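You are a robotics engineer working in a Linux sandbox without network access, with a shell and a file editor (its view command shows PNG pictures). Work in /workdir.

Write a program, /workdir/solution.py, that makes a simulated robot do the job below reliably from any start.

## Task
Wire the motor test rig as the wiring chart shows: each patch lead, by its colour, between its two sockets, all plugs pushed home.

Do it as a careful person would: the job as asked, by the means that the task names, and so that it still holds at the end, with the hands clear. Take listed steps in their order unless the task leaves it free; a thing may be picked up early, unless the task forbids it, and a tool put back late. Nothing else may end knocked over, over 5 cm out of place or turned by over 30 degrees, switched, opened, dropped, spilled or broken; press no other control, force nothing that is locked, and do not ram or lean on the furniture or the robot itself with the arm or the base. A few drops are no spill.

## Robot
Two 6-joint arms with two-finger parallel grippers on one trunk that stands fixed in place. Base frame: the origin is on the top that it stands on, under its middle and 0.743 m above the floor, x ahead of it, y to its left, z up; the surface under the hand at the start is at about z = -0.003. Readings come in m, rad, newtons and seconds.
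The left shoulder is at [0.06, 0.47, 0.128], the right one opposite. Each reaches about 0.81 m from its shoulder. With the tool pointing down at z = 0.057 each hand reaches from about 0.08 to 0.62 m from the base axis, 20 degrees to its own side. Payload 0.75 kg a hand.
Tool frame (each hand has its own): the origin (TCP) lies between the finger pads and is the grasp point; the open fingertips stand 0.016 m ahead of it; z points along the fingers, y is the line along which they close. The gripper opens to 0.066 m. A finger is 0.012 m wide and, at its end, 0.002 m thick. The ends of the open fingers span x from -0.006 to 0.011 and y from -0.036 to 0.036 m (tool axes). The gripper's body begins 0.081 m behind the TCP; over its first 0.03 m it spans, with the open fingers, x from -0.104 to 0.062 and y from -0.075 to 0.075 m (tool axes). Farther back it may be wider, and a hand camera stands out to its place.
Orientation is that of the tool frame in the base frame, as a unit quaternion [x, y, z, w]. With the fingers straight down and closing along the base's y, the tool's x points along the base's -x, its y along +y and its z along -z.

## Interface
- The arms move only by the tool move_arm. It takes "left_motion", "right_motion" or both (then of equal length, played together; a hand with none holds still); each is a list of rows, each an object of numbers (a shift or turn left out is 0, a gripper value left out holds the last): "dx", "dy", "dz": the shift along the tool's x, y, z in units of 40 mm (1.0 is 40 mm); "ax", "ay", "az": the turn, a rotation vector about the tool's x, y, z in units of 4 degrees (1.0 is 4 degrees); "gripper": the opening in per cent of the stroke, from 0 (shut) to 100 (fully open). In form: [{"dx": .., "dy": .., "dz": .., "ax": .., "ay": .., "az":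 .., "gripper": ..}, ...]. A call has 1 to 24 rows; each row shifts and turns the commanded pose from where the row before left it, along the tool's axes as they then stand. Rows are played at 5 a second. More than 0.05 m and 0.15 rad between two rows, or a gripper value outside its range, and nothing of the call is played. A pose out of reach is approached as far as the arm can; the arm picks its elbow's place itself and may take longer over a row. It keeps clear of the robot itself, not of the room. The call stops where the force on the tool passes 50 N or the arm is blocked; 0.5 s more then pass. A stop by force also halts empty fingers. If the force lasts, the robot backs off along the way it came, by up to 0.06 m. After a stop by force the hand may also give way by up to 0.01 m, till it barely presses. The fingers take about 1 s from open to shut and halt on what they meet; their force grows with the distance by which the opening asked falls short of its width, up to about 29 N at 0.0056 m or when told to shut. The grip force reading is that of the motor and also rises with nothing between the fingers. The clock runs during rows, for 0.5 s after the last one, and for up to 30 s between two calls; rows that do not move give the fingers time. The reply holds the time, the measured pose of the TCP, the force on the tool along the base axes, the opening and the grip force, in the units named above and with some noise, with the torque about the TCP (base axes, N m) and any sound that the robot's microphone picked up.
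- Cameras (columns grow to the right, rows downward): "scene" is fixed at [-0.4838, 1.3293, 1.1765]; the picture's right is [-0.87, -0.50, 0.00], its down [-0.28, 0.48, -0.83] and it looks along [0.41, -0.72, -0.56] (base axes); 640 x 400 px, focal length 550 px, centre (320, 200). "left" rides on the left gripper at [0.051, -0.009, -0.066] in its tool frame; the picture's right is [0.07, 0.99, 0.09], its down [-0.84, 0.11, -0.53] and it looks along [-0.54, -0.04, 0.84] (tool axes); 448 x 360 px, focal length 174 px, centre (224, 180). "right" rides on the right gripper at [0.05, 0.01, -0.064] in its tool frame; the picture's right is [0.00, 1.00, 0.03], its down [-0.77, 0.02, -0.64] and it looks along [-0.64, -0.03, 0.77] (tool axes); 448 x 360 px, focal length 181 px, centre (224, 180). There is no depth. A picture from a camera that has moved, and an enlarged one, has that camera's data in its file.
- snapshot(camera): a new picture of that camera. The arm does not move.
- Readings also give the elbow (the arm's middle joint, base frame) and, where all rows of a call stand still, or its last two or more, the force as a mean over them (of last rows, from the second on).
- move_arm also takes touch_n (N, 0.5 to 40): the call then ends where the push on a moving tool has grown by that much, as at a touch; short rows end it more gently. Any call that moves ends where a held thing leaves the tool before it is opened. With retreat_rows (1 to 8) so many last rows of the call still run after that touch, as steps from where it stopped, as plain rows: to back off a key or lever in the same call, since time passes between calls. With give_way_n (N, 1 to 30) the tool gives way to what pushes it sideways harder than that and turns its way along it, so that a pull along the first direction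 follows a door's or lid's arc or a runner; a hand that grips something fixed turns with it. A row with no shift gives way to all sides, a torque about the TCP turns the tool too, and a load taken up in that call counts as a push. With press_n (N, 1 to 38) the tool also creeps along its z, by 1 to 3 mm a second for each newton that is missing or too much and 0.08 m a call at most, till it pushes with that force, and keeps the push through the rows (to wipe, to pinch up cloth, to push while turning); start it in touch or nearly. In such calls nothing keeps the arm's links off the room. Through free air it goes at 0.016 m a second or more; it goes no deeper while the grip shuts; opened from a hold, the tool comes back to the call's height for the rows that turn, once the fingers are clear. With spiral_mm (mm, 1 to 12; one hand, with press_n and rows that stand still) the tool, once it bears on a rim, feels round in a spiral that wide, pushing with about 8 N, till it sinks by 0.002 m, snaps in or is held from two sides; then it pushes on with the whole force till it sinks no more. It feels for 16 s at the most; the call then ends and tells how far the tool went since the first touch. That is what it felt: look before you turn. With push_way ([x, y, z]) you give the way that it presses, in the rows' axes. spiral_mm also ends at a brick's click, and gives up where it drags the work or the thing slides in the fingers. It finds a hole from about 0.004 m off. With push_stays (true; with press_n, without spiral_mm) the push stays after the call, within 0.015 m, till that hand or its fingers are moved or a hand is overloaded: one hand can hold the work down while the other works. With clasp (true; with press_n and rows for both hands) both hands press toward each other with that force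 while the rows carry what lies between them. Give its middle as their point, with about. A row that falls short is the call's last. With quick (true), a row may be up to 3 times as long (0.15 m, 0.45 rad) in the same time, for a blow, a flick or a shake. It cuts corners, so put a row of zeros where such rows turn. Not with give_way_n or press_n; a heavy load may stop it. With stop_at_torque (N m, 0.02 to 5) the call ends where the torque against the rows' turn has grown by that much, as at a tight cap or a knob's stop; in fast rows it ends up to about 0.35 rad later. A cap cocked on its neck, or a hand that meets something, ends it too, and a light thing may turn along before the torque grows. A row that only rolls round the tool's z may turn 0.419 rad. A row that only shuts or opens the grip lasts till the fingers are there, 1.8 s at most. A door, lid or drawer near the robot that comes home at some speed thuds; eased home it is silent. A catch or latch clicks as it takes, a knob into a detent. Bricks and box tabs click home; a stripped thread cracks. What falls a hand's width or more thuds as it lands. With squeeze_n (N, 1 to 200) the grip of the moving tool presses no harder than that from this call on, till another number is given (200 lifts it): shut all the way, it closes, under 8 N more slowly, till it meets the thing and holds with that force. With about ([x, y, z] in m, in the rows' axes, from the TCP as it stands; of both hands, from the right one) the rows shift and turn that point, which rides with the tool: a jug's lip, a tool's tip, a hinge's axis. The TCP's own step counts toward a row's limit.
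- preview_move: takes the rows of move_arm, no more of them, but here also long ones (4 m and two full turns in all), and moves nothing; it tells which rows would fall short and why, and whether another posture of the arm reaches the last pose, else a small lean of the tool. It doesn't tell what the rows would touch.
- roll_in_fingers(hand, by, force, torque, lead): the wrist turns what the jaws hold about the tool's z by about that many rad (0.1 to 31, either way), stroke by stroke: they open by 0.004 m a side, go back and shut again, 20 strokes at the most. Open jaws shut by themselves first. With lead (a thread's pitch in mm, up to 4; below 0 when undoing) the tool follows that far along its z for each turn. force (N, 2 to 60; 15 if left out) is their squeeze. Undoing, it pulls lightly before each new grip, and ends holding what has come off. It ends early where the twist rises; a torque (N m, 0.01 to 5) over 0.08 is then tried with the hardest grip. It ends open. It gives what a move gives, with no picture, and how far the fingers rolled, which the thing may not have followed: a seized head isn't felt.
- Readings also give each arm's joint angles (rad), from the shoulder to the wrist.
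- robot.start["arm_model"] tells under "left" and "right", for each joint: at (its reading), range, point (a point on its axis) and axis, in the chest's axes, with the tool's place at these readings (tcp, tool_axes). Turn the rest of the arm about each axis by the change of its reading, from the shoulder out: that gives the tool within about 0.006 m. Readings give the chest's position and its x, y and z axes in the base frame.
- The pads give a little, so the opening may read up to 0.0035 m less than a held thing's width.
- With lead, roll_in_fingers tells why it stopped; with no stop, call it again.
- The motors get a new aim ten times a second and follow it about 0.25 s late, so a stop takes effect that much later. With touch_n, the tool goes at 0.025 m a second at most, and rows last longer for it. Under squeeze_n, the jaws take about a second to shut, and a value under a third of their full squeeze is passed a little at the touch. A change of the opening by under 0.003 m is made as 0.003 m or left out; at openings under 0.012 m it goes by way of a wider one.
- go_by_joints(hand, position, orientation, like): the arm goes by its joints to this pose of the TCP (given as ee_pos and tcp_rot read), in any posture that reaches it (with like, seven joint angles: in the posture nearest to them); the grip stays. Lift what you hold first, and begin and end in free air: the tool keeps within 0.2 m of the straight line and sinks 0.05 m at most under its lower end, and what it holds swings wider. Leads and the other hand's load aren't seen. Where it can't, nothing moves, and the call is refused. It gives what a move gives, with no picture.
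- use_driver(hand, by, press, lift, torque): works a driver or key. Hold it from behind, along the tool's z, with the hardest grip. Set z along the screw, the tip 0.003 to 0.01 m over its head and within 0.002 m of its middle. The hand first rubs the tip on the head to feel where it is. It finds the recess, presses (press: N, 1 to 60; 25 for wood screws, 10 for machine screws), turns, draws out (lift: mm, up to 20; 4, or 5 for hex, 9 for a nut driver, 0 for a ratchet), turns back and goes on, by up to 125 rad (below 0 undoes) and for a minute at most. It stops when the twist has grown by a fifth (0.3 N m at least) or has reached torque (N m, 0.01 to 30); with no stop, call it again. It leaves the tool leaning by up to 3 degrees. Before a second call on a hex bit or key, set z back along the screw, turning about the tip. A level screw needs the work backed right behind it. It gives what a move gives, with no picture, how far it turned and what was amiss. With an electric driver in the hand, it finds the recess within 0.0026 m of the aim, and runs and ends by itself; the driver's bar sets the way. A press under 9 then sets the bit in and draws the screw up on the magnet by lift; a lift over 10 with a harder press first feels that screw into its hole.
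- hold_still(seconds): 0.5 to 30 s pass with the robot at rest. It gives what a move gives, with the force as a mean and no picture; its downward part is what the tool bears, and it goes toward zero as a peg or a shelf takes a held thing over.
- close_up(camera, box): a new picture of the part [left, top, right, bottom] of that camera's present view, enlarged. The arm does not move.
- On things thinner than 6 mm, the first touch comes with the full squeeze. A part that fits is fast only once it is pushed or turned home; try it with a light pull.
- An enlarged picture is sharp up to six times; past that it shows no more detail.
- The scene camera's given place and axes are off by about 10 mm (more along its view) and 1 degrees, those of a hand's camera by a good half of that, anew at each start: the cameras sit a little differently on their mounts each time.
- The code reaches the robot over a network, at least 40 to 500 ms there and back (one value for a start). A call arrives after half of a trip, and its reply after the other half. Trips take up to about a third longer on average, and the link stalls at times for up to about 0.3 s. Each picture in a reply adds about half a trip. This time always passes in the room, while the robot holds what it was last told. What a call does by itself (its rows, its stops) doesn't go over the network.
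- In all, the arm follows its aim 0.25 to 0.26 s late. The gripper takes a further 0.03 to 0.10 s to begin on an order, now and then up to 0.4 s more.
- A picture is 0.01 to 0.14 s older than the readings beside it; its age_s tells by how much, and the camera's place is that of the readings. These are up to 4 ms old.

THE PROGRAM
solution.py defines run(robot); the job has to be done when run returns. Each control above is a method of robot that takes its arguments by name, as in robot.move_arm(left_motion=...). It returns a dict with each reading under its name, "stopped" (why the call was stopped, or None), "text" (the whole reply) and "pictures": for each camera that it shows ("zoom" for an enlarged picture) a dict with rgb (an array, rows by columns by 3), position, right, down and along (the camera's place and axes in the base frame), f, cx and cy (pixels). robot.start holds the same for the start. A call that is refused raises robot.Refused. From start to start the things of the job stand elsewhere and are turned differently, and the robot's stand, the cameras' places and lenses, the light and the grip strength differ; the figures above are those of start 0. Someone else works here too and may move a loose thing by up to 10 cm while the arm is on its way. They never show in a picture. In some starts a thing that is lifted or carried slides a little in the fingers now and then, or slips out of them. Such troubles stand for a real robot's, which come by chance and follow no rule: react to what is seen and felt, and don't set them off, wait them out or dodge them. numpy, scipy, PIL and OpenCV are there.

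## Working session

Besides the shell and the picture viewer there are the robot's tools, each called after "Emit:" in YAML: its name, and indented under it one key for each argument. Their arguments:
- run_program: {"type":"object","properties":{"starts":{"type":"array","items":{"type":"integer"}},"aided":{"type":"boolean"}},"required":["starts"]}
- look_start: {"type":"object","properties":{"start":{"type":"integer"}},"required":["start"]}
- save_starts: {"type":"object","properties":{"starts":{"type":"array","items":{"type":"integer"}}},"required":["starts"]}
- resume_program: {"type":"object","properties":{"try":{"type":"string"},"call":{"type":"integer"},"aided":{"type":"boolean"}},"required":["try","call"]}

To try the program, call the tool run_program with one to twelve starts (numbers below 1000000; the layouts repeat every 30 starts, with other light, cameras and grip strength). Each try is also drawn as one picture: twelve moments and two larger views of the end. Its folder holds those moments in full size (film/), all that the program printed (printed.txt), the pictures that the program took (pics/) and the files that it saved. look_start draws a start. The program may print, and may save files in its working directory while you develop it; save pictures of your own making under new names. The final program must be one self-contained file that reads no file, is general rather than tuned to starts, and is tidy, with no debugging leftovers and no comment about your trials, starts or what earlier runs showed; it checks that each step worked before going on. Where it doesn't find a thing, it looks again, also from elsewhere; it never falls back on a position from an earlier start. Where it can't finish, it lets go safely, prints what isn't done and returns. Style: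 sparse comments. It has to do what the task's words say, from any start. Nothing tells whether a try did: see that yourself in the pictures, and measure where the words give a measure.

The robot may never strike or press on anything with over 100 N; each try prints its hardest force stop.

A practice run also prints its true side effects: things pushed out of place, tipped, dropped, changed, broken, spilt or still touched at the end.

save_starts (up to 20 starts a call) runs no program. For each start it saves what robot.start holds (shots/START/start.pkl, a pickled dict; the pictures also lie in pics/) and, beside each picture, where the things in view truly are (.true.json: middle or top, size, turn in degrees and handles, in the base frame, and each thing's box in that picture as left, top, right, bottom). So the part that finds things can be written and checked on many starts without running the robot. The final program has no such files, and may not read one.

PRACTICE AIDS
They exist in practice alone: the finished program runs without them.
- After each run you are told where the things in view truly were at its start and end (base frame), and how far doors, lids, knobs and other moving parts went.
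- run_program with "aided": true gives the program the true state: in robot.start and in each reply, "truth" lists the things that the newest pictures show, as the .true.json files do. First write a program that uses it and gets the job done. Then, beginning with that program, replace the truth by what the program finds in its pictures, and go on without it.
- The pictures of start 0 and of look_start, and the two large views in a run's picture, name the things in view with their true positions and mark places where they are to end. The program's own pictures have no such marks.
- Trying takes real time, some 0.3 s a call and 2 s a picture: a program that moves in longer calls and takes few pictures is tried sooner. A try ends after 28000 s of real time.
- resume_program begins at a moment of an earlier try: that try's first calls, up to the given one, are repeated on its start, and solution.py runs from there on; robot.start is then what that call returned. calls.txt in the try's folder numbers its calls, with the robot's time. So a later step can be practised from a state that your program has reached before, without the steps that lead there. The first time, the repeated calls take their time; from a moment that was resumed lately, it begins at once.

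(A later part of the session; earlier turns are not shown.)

```bash
cd /workdir && wc -l src/*.py && cat src/a_base.py src/c_arm.py
```

```text
  142 src/a_base.py
  152 src/b_panel.py
  277 src/c_arm.py
  198 src/d_plug.py
  179 src/e_room.py
  220 src/f_job.py
  384 src/g_job.py
 1552 total
from collections import namedtuple
from contextlib import suppress

import numpy as np
import cv2
from scipy import ndimage
from scipy.optimize import least_squares
from scipy.spatial.transform import Rotation

UP = np.array([0.0, 0.0, 1.0])
rad = np.radians


def unit(v):
    v = np.asarray(v, float)
    return v / (np.linalg.norm(v, axis=-1, keepdims=True) + 1e-12)


def norm(v):
    return np.linalg.norm(v, axis=-1)


def dot(a, b):
    return np.sum(a * b, -1)


def times(k, v):
    return np.asarray(k)[..., None] * v


def apply(R, v):
    return (R @ np.asarray(v)[..., None])[..., 0]


def back(R):
    return np.swapaxes(R, -1, -2)


def rot(v):
    v = np.asarray(v, float)
    return cv2.Rodrigues(v)[0] if v.ndim == 1 else Rotation.from_rotvec(v).as_matrix()


def rotvec(R):
    return Rotation.from_matrix(R).as_rotvec()


def rot_y(a):
    return rot(times(a, [0, 1, 0]))


def rot_z(a):
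    return rot(times(a, UP))


def swing(a, b):
    """The shortest turn that takes direction a to direction b."""
    axis = np.cross(a, b)
    return rot(times(np.arctan2(norm(axis), dot(a, b)), unit(axis)))


def frame(z, x):
    z, x = np.broadcast_arrays(unit(z), x)
    y = unit(np.cross(z, x))
    return np.stack([np.cross(y, z), y, z], -1)


def wrap(a):
    return (a + np.pi) % (2 * np.pi) - np.pi


def heading(v):
    return np.arctan2(v[..., 1], v[..., 0])


def level(a):
    return np.stack([np.cos(a), np.sin(a), 0 * a], -1)


def flat(v):
    return v * (1 - UP)


def patch(centre, half):
    """The corners of a box round `centre`."""
    return centre + half * (np.indices((2, 2, 2)).reshape(3, -1).T * 2 - 1)


def tool_axes(yaw, lean=0.0):
    """Fingers down, leaning by `lean` toward `yaw`; the camera sits on the side away from `yaw`."""
    return rot_z(yaw) @ rot_y(np.pi - lean)


UPPER = np.hypot(0.0595, 0.3)
KINK = np.arctan2(0.0595, 0.3)
FORE, HAND = 0.3, 0.1998
# The joints are kept off their stops, the elbow and the wrist off their stretched poses.
Q_LOW = np.array([-2.2, -0.9, 0.55, -2.9, 0.33, -2.95])
Q_HIGH = np.array([2.2, 1.17, 3.0, 2.9, 2.12, 2.95])


def links(shoulder, q):
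    q = np.moveaxis(q, -1, 0)
    turn = rot_z(q[0])
    elbow = shoulder + (turn @ rot_y(q[1] + KINK))[..., 2] * UPPER
    fore = turn @ rot_y(q[1] + q[2]) @ rot_z(q[3])
    return elbow, fore, fore @ rot_y(q[4]) @ rot_z(q[5])


def forward(shoulder, q):
    elbow, fore, R = links(shoulder, q)
    return elbow + fore[..., 2] * FORE + R[..., 2] * HAND, R


def inverse(shoulder, p, R):
    w = p - R[..., 2] * HAND - shoulder
    bend = np.arccos(np.clip((dot(w, w) - UPPER ** 2 - FORE ** 2) / (2 * UPPER * FORE), -1, 1))
    lift = np.arctan2(norm(flat(w)), w[..., 2]) - np.arctan2(FORE * np.sin(bend), UPPER + FORE * np.cos(bend))
    W = back(rot_z(heading(w)) @ rot_y(lift + bend)) @ R
    return np.stack([heading(w), lift - KINK, bend + KINK, heading(W[..., 2]),
                     np.arccos(np.clip(W[..., 2, 2], -1, 1)), np.arctan2(W[..., 2, 1], -W[..., 2, 0])], -1)


class View:
    def __init__(self, picture):
        self.rgb = np.ascontiguousarray(picture["rgb"], np.uint8)
        u, _, vt = np.linalg.svd(np.array([picture[k] for k in ("right", "down", "along")], float).T)
        self.R, self.p = u @ vt, np.array(picture["position"], float)
        self.f, self.c = float(picture["f"]), np.array([picture["cx"], picture["cy"]], float) - 0.5
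        self.size = np.array(self.rgb.shape[1::-1])

    def project(self, X):
        local = (np.asarray(X) - self.p) @ self.R
        return local[..., :2] / np.maximum(local[..., 2:], 1e-3) * self.f + self.c

    def rays(self, px):
        xy = (np.asarray(px, float) - self.c) / self.f
        return unit(np.concatenate([xy, np.ones_like(xy[..., :1])], -1) @ self.R.T)

    def at_height(self, px, z):
        d = self.rays(px)
        return self.p + d * ((z - self.p[2]) / d[..., 2:])


STROKE = 0.066
# The joints' springs (N m/rad), and how far they sag under the arm's weight and stick by friction (rad).
STIFFNESS = np.array([43, 240, 220, 78, 60, 10.4])
SAG = np.array([0, 24, 12, 10, 10, 0]) / 1000
STICK, LOADED_STICK = np.array([[3.5, 4, 6, 2, 1.5, 5], [0, 9, 0, 0, 0, 0]]) / 1000
# Spread of what is calibrated: joint zeros, sag, the camera's turn and place, the base's turn and place.
SPREAD = np.r_[[0.04] * 6, [0.008] * 4, [0.01] * 3, [0.006] * 3, [0.008] * 3, [0.002] * 3]
# The panel in a picture: a point of it, that point and the panel's axes in the camera's frame, and how sure these are.
Sighting = namedtuple("Sighting", "view mid seen axes weight count")


class Trouble(Exception):
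    pass


class Arm:
    """One arm, with poses corrected by its calibration."""

    def __init__(self, robot, side):
        self.robot, self.side = robot, side
        model = robot.start["arm_model"][side]
        self.shoulder = np.array(model["point"][1]) + robot.start["chest position"]
        self.out = np.sign(self.shoulder[1])
        flip = np.sign(model["axis"][0][2])
        self.signs = np.array([flip, 1, 1, flip, 1, flip])
        self.errors = np.zeros(len(SPREAD))
        self.lens = View(robot.start["pictures"][side])
        axes = np.array(model["tool_axes"])
        self.mount = axes @ (self.lens.p - robot.start[side + "_ee_pos"]), axes @ self.lens.R
        # The plug in the fingers, where its lead ends, and whether that end is plugged in.
        self.pair, self.held, self.far_end, self.tied = [self], None, None, False
        self.read(robot.start)
        self.aim, self.drag = self.raw, np.zeros(6)

    def read(self, reply):
        self.reply = reply
        self.q = np.delete(reply[self.side + "_joint angles"], 2) * self.signs
        self.raw = np.array(reply[self.side + "_ee_pos"]), forward(self.shoulder, self.q)[1]
        self.width = reply[self.side + "_width"]
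        self.squeeze = reply[self.side + "_grip_force"]
        self.force = np.array(reply[self.side + "_contact_force"])
        self.p, self.R = self.true(*self.raw, self.q)

    @property
    def plug(self):
        return self.held.moved(self.p, self.R)

    def load(self, q):
        """The weight's torque on each joint, as a share of the most that it gets."""
        _, fore, R = links(self.shoulder, q)
        twist = np.cross(UP, R[..., 2])
        elbow = dot(4 * fore[..., 2] + 0.7 * R[..., 2], level(q[..., 0]))
        return np.stack([0 * elbow, (elbow + 7 * np.sin(q[..., 1] + KINK)) / 10, elbow / 5,
                         dot(twist, fore[..., 2]), dot(twist, fore[..., 1]), 0 * elbow], -1)

    def correction(self, q, errors=None):
        e = self.errors if errors is None else errors
        p, R = forward(self.shoulder, q)
        p1, R1 = forward(self.shoulder, q + e[:6] + np.r_[0, e[6:10], 0] * self.load(q))
        base = rot(e[16:19])
        turn = base @ R1 @ back(R)
        return turn, self.shoulder + apply(base, p1 - self.shoulder) + e[19:22] - apply(turn, p)

    def true(self, p, R, q):
        turn, shift = self.correction(q)
        return apply(turn, p) + shift, turn @ R

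    def pose(self, q):
        return self.true(*forward(self.shoulder, q), q)

    def joints(self, p, R):
        """Joint readings at which the tool truly has this pose."""
        q = inverse(self.shoulder, p, R)
        for _ in range(3):
            turn, shift = self.correction(q)
            q = inverse(self.shoulder, apply(back(turn), p - shift), back(turn) @ R)
        return q

    def leeway(self, q):
        """How far a posture is from the limits, one of which keeps the upper arm over the table."""
        overhang = self.out * np.sin(q[..., 0]) * np.sin(q[..., 1])
        return np.minimum(np.minimum(q - Q_LOW, Q_HIGH - q).min(-1), 0.2 - overhang)

    def camera(self, q, p, R, errors=None):
        e = self.errors if errors is None else errors
        turn, shift = self.correction(q, e)
        return turn @ (p + R @ e[13:16]) + shift, turn @ R @ rot(e[10:13])

    def look(self, points=None):
        """A picture from the hand's camera, enlarged to just hold `points`."""
        if points is None:
            view = View(self.robot.snapshot(camera=self.side)["pictures"][self.side])
        else:
            self.lens.p, self.lens.R = self.camera(self.q, self.raw[0] + self.raw[1] @ self.mount[0], self.raw[1] @ self.mount[1])
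            size = self.lens.size
            px = np.clip(self.lens.project(points), 0, size)
            half = size * np.clip((np.ptp(px, axis=0) / size).max(), 1 / 6, 0.99) / 2
            mid = np.clip((px.min(0) + px.max(0)) / 2, half, size - half)
            box = [int(round(k)) for k in np.r_[mid - half, mid + half]]
            view = View(self.robot.close_up(camera=self.side, box=box)["pictures"]["zoom"])
        view.arm, view.raw = self, (self.q, view.p, view.R)
        view.hands = [(arm.p, arm.R, arm.width) for arm in self.pair]
        view.p, view.R = self.camera(*view.raw)
        return view

    def call(self, control, **arguments):
        try:
            reply = getattr(self.robot, control)(**arguments)
        except self.robot.Refused as refusal:
            raise Trouble(f"a move was refused: {refusal}")
        for arm in self.pair:
            arm.read(reply)
        return reply["stopped"]

    def renew_aim(self):
        """Rows are relative, so the aim that they count from is set anew from time to time."""
        p, R = forward(self.shoulder, self.ahead(self.q, 0))
        self.call("go_by_joints", hand=self.side, position=p.tolist(), orientation=Rotation.from_matrix(R).as_quat().tolist(),
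                  like=np.insert(self.q * self.signs, 2, 0).tolist())
        self.aim = p, R

    def play(self, aims, opening=None, **options):
        """Gives the joints these aims, one a row, and a moment to come to rest."""
        poses = [self.aim]
        for q in aims:
            (p0, R0), (p, R) = poses[-1], forward(self.shoulder, q)
            turn = rotvec(R0.T @ R)
            n = int(max(norm(p - p0) / 0.048, norm(turn) / 0.145)) + 1
            poses += [(p0 + (p - p0) * k / n, R0 @ rot(turn * k / n)) for k in range(1, n + 1)]
        poses.append(poses[-1])
        for first in range(1, len(poses), 24):
            rows, part = [], poses[first:first + 24]
            for (p0, R0), (p, R) in zip(poses[first - 1:], part):
                step = np.r_[R0.T @ (p - p0) / 0.04, np.degrees(rotvec(R0.T @ R)) / 4]
                rows.append(dict(zip(("dx", "dy", "dz", "ax", "ay", "az"), np.round(step, 5).tolist())))
                if opening is not None:
                    rows[-1]["gripper"] = float(np.clip(100 * opening / STROKE, 0, 100))
            if self.call("move_arm", **{self.side + "_motion": rows}, **options):
                why, self.aim = self.reply["stopped"], self.raw
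                raise Trouble(f"the {self.side} arm was stopped: {why}")
            if "out of reach" in self.reply["text"]:
                self.aim = forward(self.shoulder, self.ahead(self.q, 0))
                raise Trouble(f"the {self.side} arm fell short")
            self.aim = part[-1]

    def ahead(self, q, drag):
        """The aims that bring the joints to q; drag is 1 for a joint on its way up, -1 on its way down."""
        load = self.load(q)
        return q - SAG * load + drag * (STICK + LOADED_STICK * np.abs(load))

    def follow(self, path, **options):
        aims = []
        for last, q in zip([self.q, *path], path):
            self.drag = np.clip(self.drag + (q - last) / 0.003, -1, 1)
            aims.append(self.ahead(q, self.drag))
        self.play(aims, **options)

    def straight(self, q0, q1, step=0.03):
        """Joint path on which the tool moves in a line while the wrist turns the way that it can."""
        p0, p1 = self.pose(np.array([q0, q1]))[0]
        n = int(max(norm(p1 - p0) / step, norm(q1 - q0) / 0.16)) + 1
        for _ in range(4):
            t = np.linspace(0, 1, n + 1)
            R = self.pose(q0 + times(t, q1 - q0))[1]
            most = norm(rotvec(back(R[:-1]) @ R[1:])).max()
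            if most < 0.115:
                break
            n = int(n * most / 0.11) + 1
        return self.joints(p0 + times(t, p1 - p0), R)[1:]

    def line(self, p, R=None, step=0.03, **options):
        goal = self.joints(p, self.R if R is None else R)
        if self.leeway(goal) < -0.15:
            raise Trouble(f"the {self.side} arm doesn't reach there")
        self.follow(self.straight(self.q, goal, step), **options)

    def withdraw(self, shift):
        """Shifts the tool by that much, or by as much of it as is in reach."""
        for share in (1, 0.75, 0.5, 0.25):
            if self.leeway(self.joints(self.p + share * shift, self.R)) > -0.15:
                return self.line(self.p + share * shift, step=0.01)

    def levers(self, point):
        """How `point` of the tool moves with each joint."""
        p, R = self.pose(self.q + np.eye(7, 6) * 1e-5)
        X = p + R @ point
        return (X[:6] - X[6]).T / 1e-5

    def settle(self, p, R, point=(0, 0, 0.012), within=0.001, height=None, tries=14):
        """Brings `point` of the tool to where the pose puts it; the wrist, which sticks least, does the last of it."""
        goal, extra = self.joints(p, R), np.zeros(6)
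        height = height or within
        for attempt in range(tries + 1):
            miss = p + R @ point - self.p - self.R @ point
            if norm(flat(miss)) < within and abs(miss[2]) < height and norm(rotvec(R.T @ self.R)) < 0.035:
                return True
            if attempt == tries:
                return False
            now, levers = inverse(self.shoulder, *self.raw), self.levers(point)
            need = goal - now
            moving = np.abs(need) > (0.006, 0.012, 0.018, 0, 0, 0)
            moving[1] |= abs(miss[2]) > 0.8 * height
            step = need * moving
            free = moving * np.array([1, 1, 1, 1, 1, 0])
            rows = slice(3 if moving[1] else 2)
            lever = levers[rows] * free
            step += lever.T @ np.linalg.solve(lever @ lever.T + 1e-3 * np.eye(len(lever)), (miss - levers @ step)[rows])
            self.drag = np.clip(step / 0.002, -1, 1)
            self.play([self.ahead(now + step, 0.8 * self.drag) + extra * moving])
            short = now + step - inverse(self.shoulder, *self.raw)
            extra = np.clip(extra + moving * short * (0.4, 0.8, 0.4, 0.25, 0.25, 0.25), -0.02, 0.02)

    def grip(self, opening, **options):
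        self.play([], opening=opening, **options)

    def facing(self, eye, target, roll=0.0, off=rad(14)):
        """Tool pose with the camera at `eye` and `target` just clear of the fingertips in its picture."""
        R = swing(-UP, unit(target - eye)) @ tool_axes(heading(eye - self.shoulder) + roll) @ rot_y(off)
        return eye - apply(R, self.mount[0]), R


def calibrate(arms, sightings, rig):
    """Fits both arms' errors and the rig's place, turn and size to sightings of the panel."""
    n = len(SPREAD)

    def miss(x, sighting):
        view, mid, seen, axes, weight, _ = sighting
        k = 5 + n * arms.index(view.arm)
        p, R = view.arm.camera(*view.raw, x[k:k + n] * SPREAD)
        turn = rot_z(x[3])
        return np.r_[(p + x[4] * (R @ seen - turn @ mid) - x[:3]) / 0.0003, rotvec(R @ axes @ turn.T) * weight]

    def all_misses(x):
        return np.concatenate([miss(x, s) for s in sightings] + [x[5:], [(x[4] - 1) / 0.08]])

    x = np.r_[rig.p, rig.yaw, rig.scale, np.concatenate([arm.errors / SPREAD for arm in arms])]
    fit = least_squares(all_misses, x, x_scale="jac", max_nfev=6)
    fit = least_squares(all_misses, fit.x, x_scale="jac", loss="soft_l1", f_scale=2.0, max_nfev=4)
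    rig.p, rig.yaw, rig.scale = fit.x[:3], fit.x[3], fit.x[4]
    for arm, errors in zip(arms, fit.x[5:].reshape(2, n)):
        arm.errors = errors * SPREAD
        arm.read(arm.reply)
    return 0.0003 * np.median(np.linalg.norm(fit.fun[:6 * len(sightings)].reshape(-1, 6)[:, :3], axis=1))


class Rig:
    def __init__(self):
        self.p, self.yaw, self.scale, self.panel = np.array([0.3, 0.0, 0.04]), 0.0, 1.0, None

    @property
    def R(self):
        return rot_z(self.yaw)

    @property
    def table(self):
        return self.p[2] - 0.045 * self.scale

    def world(self, X):
        return self.p + self.scale * np.asarray(X) @ self.R.T

    def local(self, X):
        return (np.asarray(X) - self.p) @ self.R / self.scale

    def sight(self, view, reach, turn=0.0):
        found = self.panel.locate(view, rot_z(self.yaw + turn), view.p + (self.p - view.p) / self.scale, reach)
        if found is None:
            return None
        model, _, R, p = found
        mid = model.mean(0)
        weight = 1 / np.hypot(0.001, 0.0003 / (np.linalg.svd(model - mid)[1][1] + 1e-6))
        return Sighting(view, mid, view.R.T @ (p + R @ mid - view.p), view.R.T @ R, weight, len(model))

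    def shown(self, sighting, X):
        """Where a sighting puts point X of the panel."""
        return sighting.view.p + self.scale * sighting.view.R @ (sighting.seen + sighting.axes @ (X - sighting.mid))
```

```bash
cd /workdir && cat src/d_plug.py src/e_room.py
```

```text
COLOURS = ("red", "yellow", "green", "white", "blue", "black")
# A plug at scale 1, measured along its axis from the barrel's face.
PIN, PIN_R, BARREL, BARREL_R, TAIL = 0.017, 0.002, 0.028, 0.0065, 0.040
MIDDLE = -0.015
# A lead's length between its plugs' tails, and how far apart these are taken.
LEAD, TETHER = 0.27, 0.21
# The score from which an outline counts as seen.
SEEN = 0.48


def ramp(x, low, high):
    return np.clip((x - low) / (high - low), 0, 1)


def likeness(rgb, colour):
    """How much each pixel looks like the plastic of that colour, 0 to 1."""
    r, g, b = np.moveaxis(rgb.astype(np.float32), -1, 0)
    top, low = np.maximum(np.maximum(r, g), b) + 8, np.minimum(np.minimum(r, g), b) + 8
    if colour == "red":
        return ramp((r - np.maximum(g, b)) / top, 0.33, 0.55)
    if colour == "yellow":
        return ramp((r - b) / top, 0.5, 0.8) * ramp(g / top, 0.42, 0.55)
    if colour == "green":
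        return ramp((g - r) / top, 0.15, 0.4) * ramp((g - b) / top, 0.03, 0.2)
    if colour == "blue":
        return ramp((b - np.maximum(r, g)) / top, 0.15, 0.33)
    if colour == "white":
        return ramp(low / top, 0.55, 0.9) * ramp(low, 60, 220)
    return ramp(top, 120, 55) * ramp((top - low) / (top + 10), 0.3, 0.14)


class Plug:
    def __init__(self, colour, face, way, scale, score=0.0):
        self.colour, self.face, self.way, self.scale, self.score = colour, np.asarray(face, float), unit(way), scale, score

    def at(self, t):
        return self.face + times(t * self.scale, self.way)

    def width(self, t):
        return 2 * self.scale * np.interp(t, (-TAIL, -0.0345, -BARREL, 0, 0.001), (0.0026, 0.0034, BARREL_R, BARREL_R, PIN_R))

    def moved(self, p, R):
        return Plug(self.colour, p + apply(R, self.face), apply(R, self.way), self.scale, self.score)

    def seen_from(self, p, R):
        return self.moved(-apply(back(R), p), back(R))

    def reversed(self):
        return Plug(self.colour, self.at(2 * MIDDLE), -self.way, self.scale)

    def surroundings(self, margin=0.012):
        return np.vstack([patch(self.at(t), margin) for t in (PIN, -TAIL)])

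    def grasp(self, across, angle, along, depth):
        """Tool pose that closes `across` the plug at `along`, the fingers at `angle` to its axis and `depth` past it."""
        R = frame(self.way, np.cross(across, self.way)) @ rot_y(-angle)
        return self.at(along) - R[..., 0] * 0.0035 - times(0.016 - depth, R[..., 2]), R


def plug_outline():
    """Points on a plug's outline and its direction there, each as along, sideways and round the rim."""
    half = [(-0.0385, 0.0027, 0, 1, 0.15, 0), (-0.036, 0.0031, 0, 1, 0.15, 0), (-0.0335, 0.0035, 0, 1, 0.15, 0)]
    half += [(-BARREL - t, BARREL_R - 0.55 * t, 0, 1, 0.55, 0) for t in (0.0032, 0.002, 0.0008)]
    half += [(t, BARREL_R, 0, 1, 0, 0) for t in np.linspace(-0.0265, -0.002, 11)]
    half += [(-0.0002, 0.006 * np.sin(a), 0.006 * np.cos(a), 0.1, -np.cos(a), np.sin(a)) for a in np.linspace(0.45, 1.1, 5)]
    half += [(t, PIN_R, 0, 1, 0, 0) for t in np.linspace(0.005, 0.0145, 7)]
    half += [(0.016, 0.0016, 0, 1, -0.6, 0), (PIN, 0.0004, 0.0008, 0.2, -1, 0)]
    return np.vstack([half, np.multiply(half, (1, -1, 1, -1, 1, -1))])


OUTLINE = plug_outline()


def sample(image, px):
    flat = px.reshape(len(px), -1, 2).astype(np.float32)
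    return cv2.remap(image, flat, None, cv2.INTER_LINEAR, borderMode=cv2.BORDER_REPLICATE).reshape(px.shape[:-1] + image.shape[2:])


def hidden(view, X):
    """Which points a finger of either hand hides from the camera."""
    along = X[:, None] + np.arange(0.001, 0.1, 0.002)[:, None] * unit(view.p - X)[:, None]
    covered = np.zeros(len(X), bool)
    for p, R, width in view.hands:
        x, y, z = np.moveaxis((along - p) @ R, -1, 0)
        depth, y = 0.0165 - z, np.abs(y) - width / 2
        covered |= ((depth > 0) & (y > -0.0003) & (y < 0.0035 + 0.33 * depth)
                    & (x > -0.002 - 0.36 * depth) & (x < 0.0085 + 0.21 * depth)).any(1)
    return covered


def contours(shade):
    """A picture's thin edges, each as the square of its normal in complex numbers."""
    dy, dx = np.gradient(cv2.GaussianBlur(shade, (0, 0), 0.9), axis=(0, 1))
    square = ((dx + 1j * dy) ** 2).sum(-1)
    slope = 1000 * np.sqrt(square)
    thin = cv2.Canny(np.int16(slope.real), np.int16(slope.imag), 80, 160, L2gradient=True) > 0
    return thin * square / (np.abs(square) + 0.09)


class Evidence:
    """One picture, prepared for judging where a plug of one colour is."""

    def __init__(self, view, colour):
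        shade = np.sqrt(view.rgb.astype(np.float32) + 6)
        edges = contours(shade)
        self.tints = np.dstack([shade, likeness(view.rgb, colour)]).astype(np.float32)
        self.edges = np.dstack([edges.real, edges.imag]).astype(np.float32)
        self.view, self.blurred = view, {}
        # White and black take on the hue of whatever lights them, so their colour counts for little.
        self.weight = 0.08 if colour in ("white", "black") else 0.2

    def marks(self, faces, ways, outline, gap):
        """For each pose, how well the picture bears out each point of the outline that is in sight."""
        view = self.view
        sight = unit(faces - view.p)
        side = unit(np.cross(ways, sight))
        axes = np.stack([ways, side, times(np.sign(dot(ways, sight)), np.cross(ways, side))], 1)
        points = faces[:, None] + outline[:, :3] @ axes
        px = view.project(points)
        normal = unit(view.project(points + 1e-4 * outline[:, 3:] @ axes) - px) @ [[0, -1], [1, 0]]
        zoom, metal = view.f / norm(faces[0] - view.p), outline[:, 0] > 0
        if gap not in self.blurred:
            blur, spread = max(0.55 * gap * zoom, 0.5), max(0.8 * gap * zoom, 0.9)
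            self.blurred[gap] = cv2.GaussianBlur(self.tints, (0, 0), blur), 2.5 * spread * cv2.GaussianBlur(self.edges, (0, 0), spread)
        tints, edges = self.blurred[gap]
        step = times(zoom * np.where(metal, min(gap, 0.0012), gap), normal)
        jump = sample(tints, px - step) - sample(tints, px + step)
        contour = np.clip((sample(edges, px) @ (1, -1j) * (normal @ (1, 1j)) ** 2).real, 0, 1)
        marks = 0.65 * contour + 0.35 - 0.7 / (norm(jump[..., :3]) + 2) + self.weight * ~metal * jump[..., 3]
        inside = ((px > 0) & (px < view.size - 1)).all(-1)
        return (marks * inside)[:, inside[0] & ~hidden(view, points[0] + step[0] / zoom @ view.R[:, :2].T)]


def search_plug(evidence, guess, shifts, turns, outline=OUTLINE, herd=210):
    """Searches the plug's pose round a guess; `shifts` and `turns` are the vectors by which it may be off."""
    # Two cameras never quite agree; the second one gives way.
    discord = 0.0008 * unit(np.cross(guess.face - evidence[0].view.p, guess.face - evidence[-1].view.p))
    swings, rng = np.cross(turns, guess.way), np.random.default_rng(0)

    def judge(x, gap):
        ways = unit(guess.way + x[:, 3:5] @ swings)
        faces = guess.at(-0.008) + x[:, :3] @ shifts + 0.008 * guess.scale * ways
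        marks = np.hstack([e.marks(faces + j * x[:, 5:] * discord, ways, guess.scale * outline, gap) for j, e in enumerate(evidence)])
        return marks.sum(1) / max(marks.shape[1], 0.5 * len(outline) * len(evidence)) - 0.002 * dot(x, x), faces, ways

    # Differential evolution, from coarse to fine; the herd is thinned at each stage.
    x = times(np.linspace(0, 1.5, 20 * herd) ** 0.5, rng.normal(size=(20 * herd, 6)))
    for gap, keep, rounds in ((0.0018, herd, 4), (0.001, herd * 2 // 3, 10), (0.0005, herd // 3, 16)):
        merit = judge(x, gap)[0]
        for _ in range(rounds):
            x = x[np.argsort(-merit)[:keep]]
            lead, a, b = x[rng.integers([[keep // 6], [keep], [keep]], size=(3, keep))]
            trial = x + rng.uniform(0.3, 0.9, (keep, 1)) * (lead - x + a - b)
            merit, new = np.split(judge(np.vstack([x, trial]), gap)[0], 2)
            x[new > merit], merit = trial[new > merit], np.maximum(merit, new)
    merit, faces, ways = judge(x[[merit.argmax()]], gap)
    return Plug(guess.colour, faces[0], ways[0], guess.scale, merit[0])


def fit_plug(views, guess, *ranges, outline=OUTLINE):
    """The best pose within the first range of shifts and turns, unless a later one holds a clearly better pose."""
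    evidence = [Evidence(view, guess.colour) for view in views]
    fits = [search_plug(evidence, guess, shifts, turns, outline) for shifts, turns in ranges]
    return max(fits, key=lambda plug: plug.score - 0.025 * fits.index(plug))


def coloured(view, plug):
    """The share of the barrel that shows the plug's colour."""
    side = unit(np.cross(plug.way, plug.face - view.p))
    body = plug.at(np.linspace(-0.028, -0.003, 10))[:, None] + times(np.linspace(-0.004, 0.004, 5), side)
    return np.mean(likeness(sample(view.rgb, view.project(body)), plug.colour) > 0.2)


def barrels(view, colour, centre, scale):
    """Plugs that the picture might show on the level of `centre`; they may point either way."""
    sheet = Sheet(centre, np.eye(3) * scale, (0.16, 0.16), 0.001)
    rgb, inside = sheet.image(view)
    like = likeness(rgb, colour)
    ways, cells, scores = level(np.arange(18) * np.pi / 18), np.moveaxis(np.mgrid[-17:18, -17:18], 0, -1), []
    for x, y, _ in ways:
        along, across = cells @ (x, y), cells @ (-y, x)
        strips = [ramp(np.abs(along), 13, 12) * ramp(np.abs(across - k), 2.3, 1.3) for k in (-9.5, -3.5, 3.5, 9.5)]
        left, a, b, right = [cv2.filter2D(like, -1, strip / strip.sum()) for strip in strips]
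        scores.append(np.minimum(a, b) - (left + right) / 2)
    score, turn = np.max(scores, 0) * ndimage.binary_erosion(inside, iterations=8), np.argmax(scores, 0)
    found = sorted(map(tuple, np.round(peaks(score, 0.15, 15)).astype(int)), key=lambda cell: -score[cell])
    return [Plug(colour, sheet.world(cell) - MIDDLE * scale * ways[turn[cell]], ways[turn[cell]], scale) for cell in found]


def fit_lying(view, guess):
    """The plug that lies where the guess does, pointing either way, if the picture shows all of it; else None."""
    evidence, side = [Evidence(view, guess.colour)], np.cross(UP, guess.way)
    shifts, turns = np.array([0.003 * guess.way, 0.0012 * side, 0.0005 * unit(view.p - guess.face)]), [0.1 * UP, 0.04 * side]
    plug = max((search_plug(evidence, either, shifts, turns, herd=54) for either in (guess, guess.reversed())), key=lambda fit: fit.score)
    plug.view, ends = view, view.project(plug.at(np.array([PIN, -TAIL])))
    return plug if plug.score > SEEN and coloured(view, plug) > 0.7 and ((ends > 0) & (ends < view.size)).all() else None


# Balls (x, y, z, radius) that fill the hand, in its tool frame; a finger's y counts from its pad.
FINGER = np.array([[0, 1, 14.5, 1.5], [6.5, 1, 14.5, 1.5], [-2, 2, 6, 3], [7, 2, 6, 3], [-4, 4, -5, 5], [7.5, 4, -5, 5],
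                   [-7, 7, -20, 8], [8, 7, -20, 8], [-10, 11, -40, 12], [8, 11, -40, 12], [-2, 17, -65, 26]]) / 1000
BODY = np.array([[53, 0, -69, 22], [0, 50, -100, 31], [0, -50, -100, 31], [0, 0, -112, 40], [-80, 0, -113, 33],
                 [-45, 0, -125, 26], [40, 0, -105, 24], [0, 0, -155, 38], [0, 0, -200, 42]]) / 1000
# The parts of the hand that can catch in a lead's loop.
SNAGS = np.array([[0, 0, 10, 10], [0, 0, -40, 25], [53, 0, -69, 30], [0, 50, -100, 31], [0, -50, -100, 31], [-80, 0, -113, 33]]) / 1000
CHART_LEAN = rot_y(rad(-60))
KNOBS = np.array([[x + 0.007, y, 0.0] for x in (0.0475, -0.0475) for y in (0.09, 0.0, -0.09)])


def barred(spare):
    return np.where(spare < 0, np.inf, 0.0)


def box_distance(X, half):
    over = np.abs(X) - half
    return norm(np.maximum(over, 0)) + np.minimum(over.max(-1), 0)


def rod_distance(X, a, b):
    a, b = np.asarray(a), np.asarray(b)
    return norm(X - a - times(np.clip(dot(X - a, b - a) / dot(b - a, b - a), 0, 1), b - a))


def arm_balls(arm, q, opening):
    """Centres and radii of the balls that fill the fingers, the hand and the forearm."""
    p, R = arm.pose(q)
    finger = FINGER + [0, opening / 2, 0, 0]
    hand = np.vstack([finger, finger * [1, -1, 1, 1], BODY])
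    elbow, fore, _ = links(arm.shoulder, q)
    forearm = elbow[..., None, :] + np.linspace(0, 0.25, 6)[:, None] * fore[..., None, :, 2]
    return np.concatenate([p[..., None, :] + hand[:, :3] @ back(R), forearm], -2), np.r_[hand[:, 3], [0.045] * 6]


def arm_gap(one, other):
    """Room to spare between two sets of balls; the bulkier they are, the more they need."""
    (a, ra), (b, rb) = one, other
    ra, rb = ra + np.minimum(0.45 * ra, 0.013), rb + np.minimum(0.45 * rb, 0.013)
    return (norm(a[..., :, None, :] - b[..., None, :, :]) - ra[:, None] - rb).min((-1, -2))


class Room:
    """What the arms have to keep clear of."""

    def __init__(self, arms, rig):
        self.arms, self.rig = arms, rig
        self.filled, self.chart = set(), None
        self.rng = np.random.default_rng(0)

    def other(self, arm):
        return self.arms[1 - self.arms.index(arm)]

    def distance(self, X):
        rig = self.rig
        L = rig.local(X)
        p, R, size = self.chart or (rig.world((0.19, 0.065, 0.07)), rig.R @ CHART_LEAN, 1.05)
        parts = [box_distance(L + 0.05 * UP, (0.1, 0.14, 0.05)), box_distance(L[..., None, :] - KNOBS, (0.016, 0.02, 0.014)).min(-1)]
        parts += [rod_distance(L, SOCKETS[k], SOCKETS[k] + UP * TAIL) - BARREL_R for k in self.filled]
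        return np.min([np.min(parts, 0) * rig.scale, X[..., 2] - rig.table,
                       box_distance((X - p) @ R / size - (0.02, -0.065, -0.07), (0.155, 0.21, 0.07)),
                       rod_distance(X, (0, 0, 0), (0, 0, 0.05)) - 0.05, rod_distance(X, (0, 0, 0.05), (-0.15, 0, 0.7)) - 0.03,
                       box_distance(X - (0.4, 0.7, 0), (0.3, 0.39, 0.08)), box_distance(X - (0.72, 0.7, 0), (0.3, 0.3, 0.25))]
                      + [box_distance(X - arm.shoulder, (0.07, 0.07, 0.13)) for arm in self.arms], 0)

    def clearance(self, arm, q, opening, alone=False):
        """Room to spare round an arm in these postures; below zero it is too tight."""
        balls = centres, radii = arm_balls(arm, q, opening)
        spare = (self.distance(centres) - radii - np.clip(0.4 * (radii - 0.003), 0, 0.012)).min(-1)
        if alone:
            return spare
        other = self.other(arm)
        return np.minimum(spare, arm_gap(balls, arm_balls(other, other.q, other.width)))

    def freedom(self, arm, q, opening):
        """Clearance that also minds the joints' limits, the plug in the hand and its lead."""
        parts = [self.clearance(arm, q, opening), 0.2 * arm.leeway(q) + 0.02]
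        if arm.held:
            plug = arm.held.moved(*arm.pose(q))
            parts += [self.distance(plug.at(t)) - r for t, r in ((PIN, PIN_R), (0, BARREL_R), (-TAIL, BARREL_R))]
            if arm.tied:
                parts.append(TETHER * self.rig.scale + 0.02 - norm(plug.at(-TAIL) - arm.far_end))
        return np.array(parts)

    def loops(self, X, radius=0.0):
        """How thickly the loops of the plugged leads may lie round these points."""
        gaps = [np.maximum(norm(X - self.rig.world(SOCKETS[k] + 0.025 * UP)) - radius, 0) for k in self.filled]
        return sum((np.maximum(1 - (gap / 0.095) ** 2, 0) for gap in gaps), np.zeros(X.shape[:-1]))

    def snags(self, arm, q):
        p, R = arm.pose(q)
        centres = p[..., None, :] + SNAGS[:, :3] @ back(R)
        return centres, self.loops(centres, SNAGS[:, 3])

    def risk(self, arm, path, spare):
        """What speaks against a path: ploughing through loops, grazing things, tugging at the lead, and its length."""
        centres, loops = self.snags(arm, np.vstack([arm.q, path]))
        risk = (loops[1:] * norm(flat(np.diff(centres, axis=0)))).sum() / 0.03 + 20 * np.maximum(0.015 - spare, 0).sum() + 0.01 * len(path)
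        if arm.held and arm.far_end is not None:
            spans = norm(arm.held.moved(*arm.pose(path)).at(-TAIL) - arm.far_end)
            risk += 25 * max(spans.max() - max(spans[0], spans[-1], TETHER - 0.04), 0)
        return risk

    def route(self, arm, goal, opening):
        """A free joint path to `goal`, straight or by way of two other poses, whichever is less risky; or None."""
        ends, found = np.array([arm.q, goal]), []
        need = np.minimum(self.freedom(arm, ends, opening).min(1) - 0.004, 0.012)
        p0, p1 = arm.pose(ends)[0]
        for attempt in range(120):
            wide = min(attempt / 40, 1)
            stops = [arm.q, goal]
            if attempt:
                shift = self.rng.normal(0, 0.01 + 0.04 * wide, 3) + (0, 0.04 * wide * arm.out, 0)
                shift = shift + UP * self.rng.uniform(0, 0.1 + 0.08 * wide, (2, 1))
                shares = np.array([[0], [1]]) + [[1], [-1]] * self.rng.uniform(0, 0.8, (2, 1)) ** 3
                turned = arm.pose(arm.q + shares * (goal - arm.q))[1]
                stops[1:1] = arm.joints(p0 + shares * (p1 - p0) + shift - self.rng.uniform(0, 0.05) * turned[..., 2], turned)
                if (self.freedom(arm, np.array(stops), opening).min(1) < need).any():
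                    continue
            path = np.vstack([arm.straight(a, b) for a, b in zip(stops, stops[1:])])
            spare = self.freedom(arm, path, opening)
            if (spare.min(1) >= need).all() and np.abs(np.diff(path, axis=0)).max(initial=0) < 0.5:
                found.append((self.risk(arm, path, spare[0]), attempt, path))
                if min(found)[0] < 0.4 or len(found) == 10:
                    break
        return min(found)[2] if found else None

    def travel(self, arm, goals, cost=0.0, opening=None):
        """Takes the arm to the cheapest of these postures to which there is a way, and tells which."""
        goals = np.atleast_2d(goals)
        cost = cost + np.zeros(len(goals))
        for k in np.argsort(cost)[:8]:
            path = self.route(arm, goals[k], max(arm.width, opening or 0)) if np.isfinite(cost[k]) else None
            if path is not None:
                arm.follow(path, opening=opening)
                return k
        raise Trouble(f"no free way for the {arm.side} arm")

    def park(self, arm):
        spots = np.array([[x, y * arm.out, z] for z in (0.24, 0.3) for y in (0.26, 0.32) for x in (0.29, 0.33)])
        if norm(arm.p - spots[0]) > 0.02:
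            self.travel(arm, arm.joints(spots, tool_axes(heading(spots - arm.shoulder))), np.arange(len(spots)), STROKE)
            arm.renew_aim()

    def carry(self, arm, tail):
        """Takes the tail of the held plug to a place, in whatever attitude comes easiest."""
        n = 3000
        turn, lean, roll = self.rng.uniform((-0.6, 0, -np.pi), (0.6, 1.6, np.pi), (n, 3)).T
        R = tool_axes(heading(tail - arm.shoulder) + turn, lean) @ rot_z(roll)
        q = arm.joints(tail - apply(R, arm.held.at(-TAIL)), R)
        cost = norm(q - arm.q) + barred(arm.leeway(q) - 0.08)
        best = np.argsort(cost)[:200]
        self.travel(arm, q[best], cost[best] + barred(self.freedom(arm, q[best], arm.width).min(0)))

    def face(self, arm, points, way, near):
        """Takes the camera to where it sees all of `points`, best from the direction `way`."""
        n, mid = 3000, points.mean(0)
        ways, far = unit(unit(way) + self.rng.normal(0, 0.3, (n, 3))), self.rng.uniform(near, 0.42, n)
        eyes = mid + times(far, ways)
        p, R = arm.facing(eyes, mid, self.rng.uniform(-1.8, 1.8, n), rad(self.rng.uniform(7, 17, n)))
        q = arm.joints(p, R)
        rays = (points - eyes[:, None]) @ R
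        seen = rays @ arm.mount[1]
        outside = (np.abs(seen[..., :2] / seen[..., 2:]) - arm.lens.size / 2 / arm.lens.f).max((1, 2))
        behind_fingers = (-0.48 - rays[..., 0] / rays[..., 2]).max(1)
        cost = (8 * np.maximum(outside, 0) + 8 * np.maximum(behind_fingers, 0) + norm(ways - unit(way))
                + 3 * far + 0.08 * norm(q - arm.q) + barred(arm.leeway(q) - 0.05))
        best = np.argsort(cost)[:300]
        other = self.other(arm)
        sight, (centres, radii) = mid + times(np.arange(0.03, near, 0.012), ways[best, None]), arm_balls(other, other.q, other.width)
        blocked = np.minimum(self.distance(sight), (norm(sight[..., None, :] - centres) - radii).min(-1)).min(1) < 0.008
        cost = cost[best] + 2 * blocked + 0.08 * self.loops(sight).sum(1) + self.snags(arm, q[best])[1].sum(-1)
        self.travel(arm, q[best], cost + barred(self.clearance(arm, q[best], STROKE) - 0.012), STROKE)

    def view(self, arm, points, way=UP):
        self.face(arm, points, way, 0.2)
        return arm.look(points)
```

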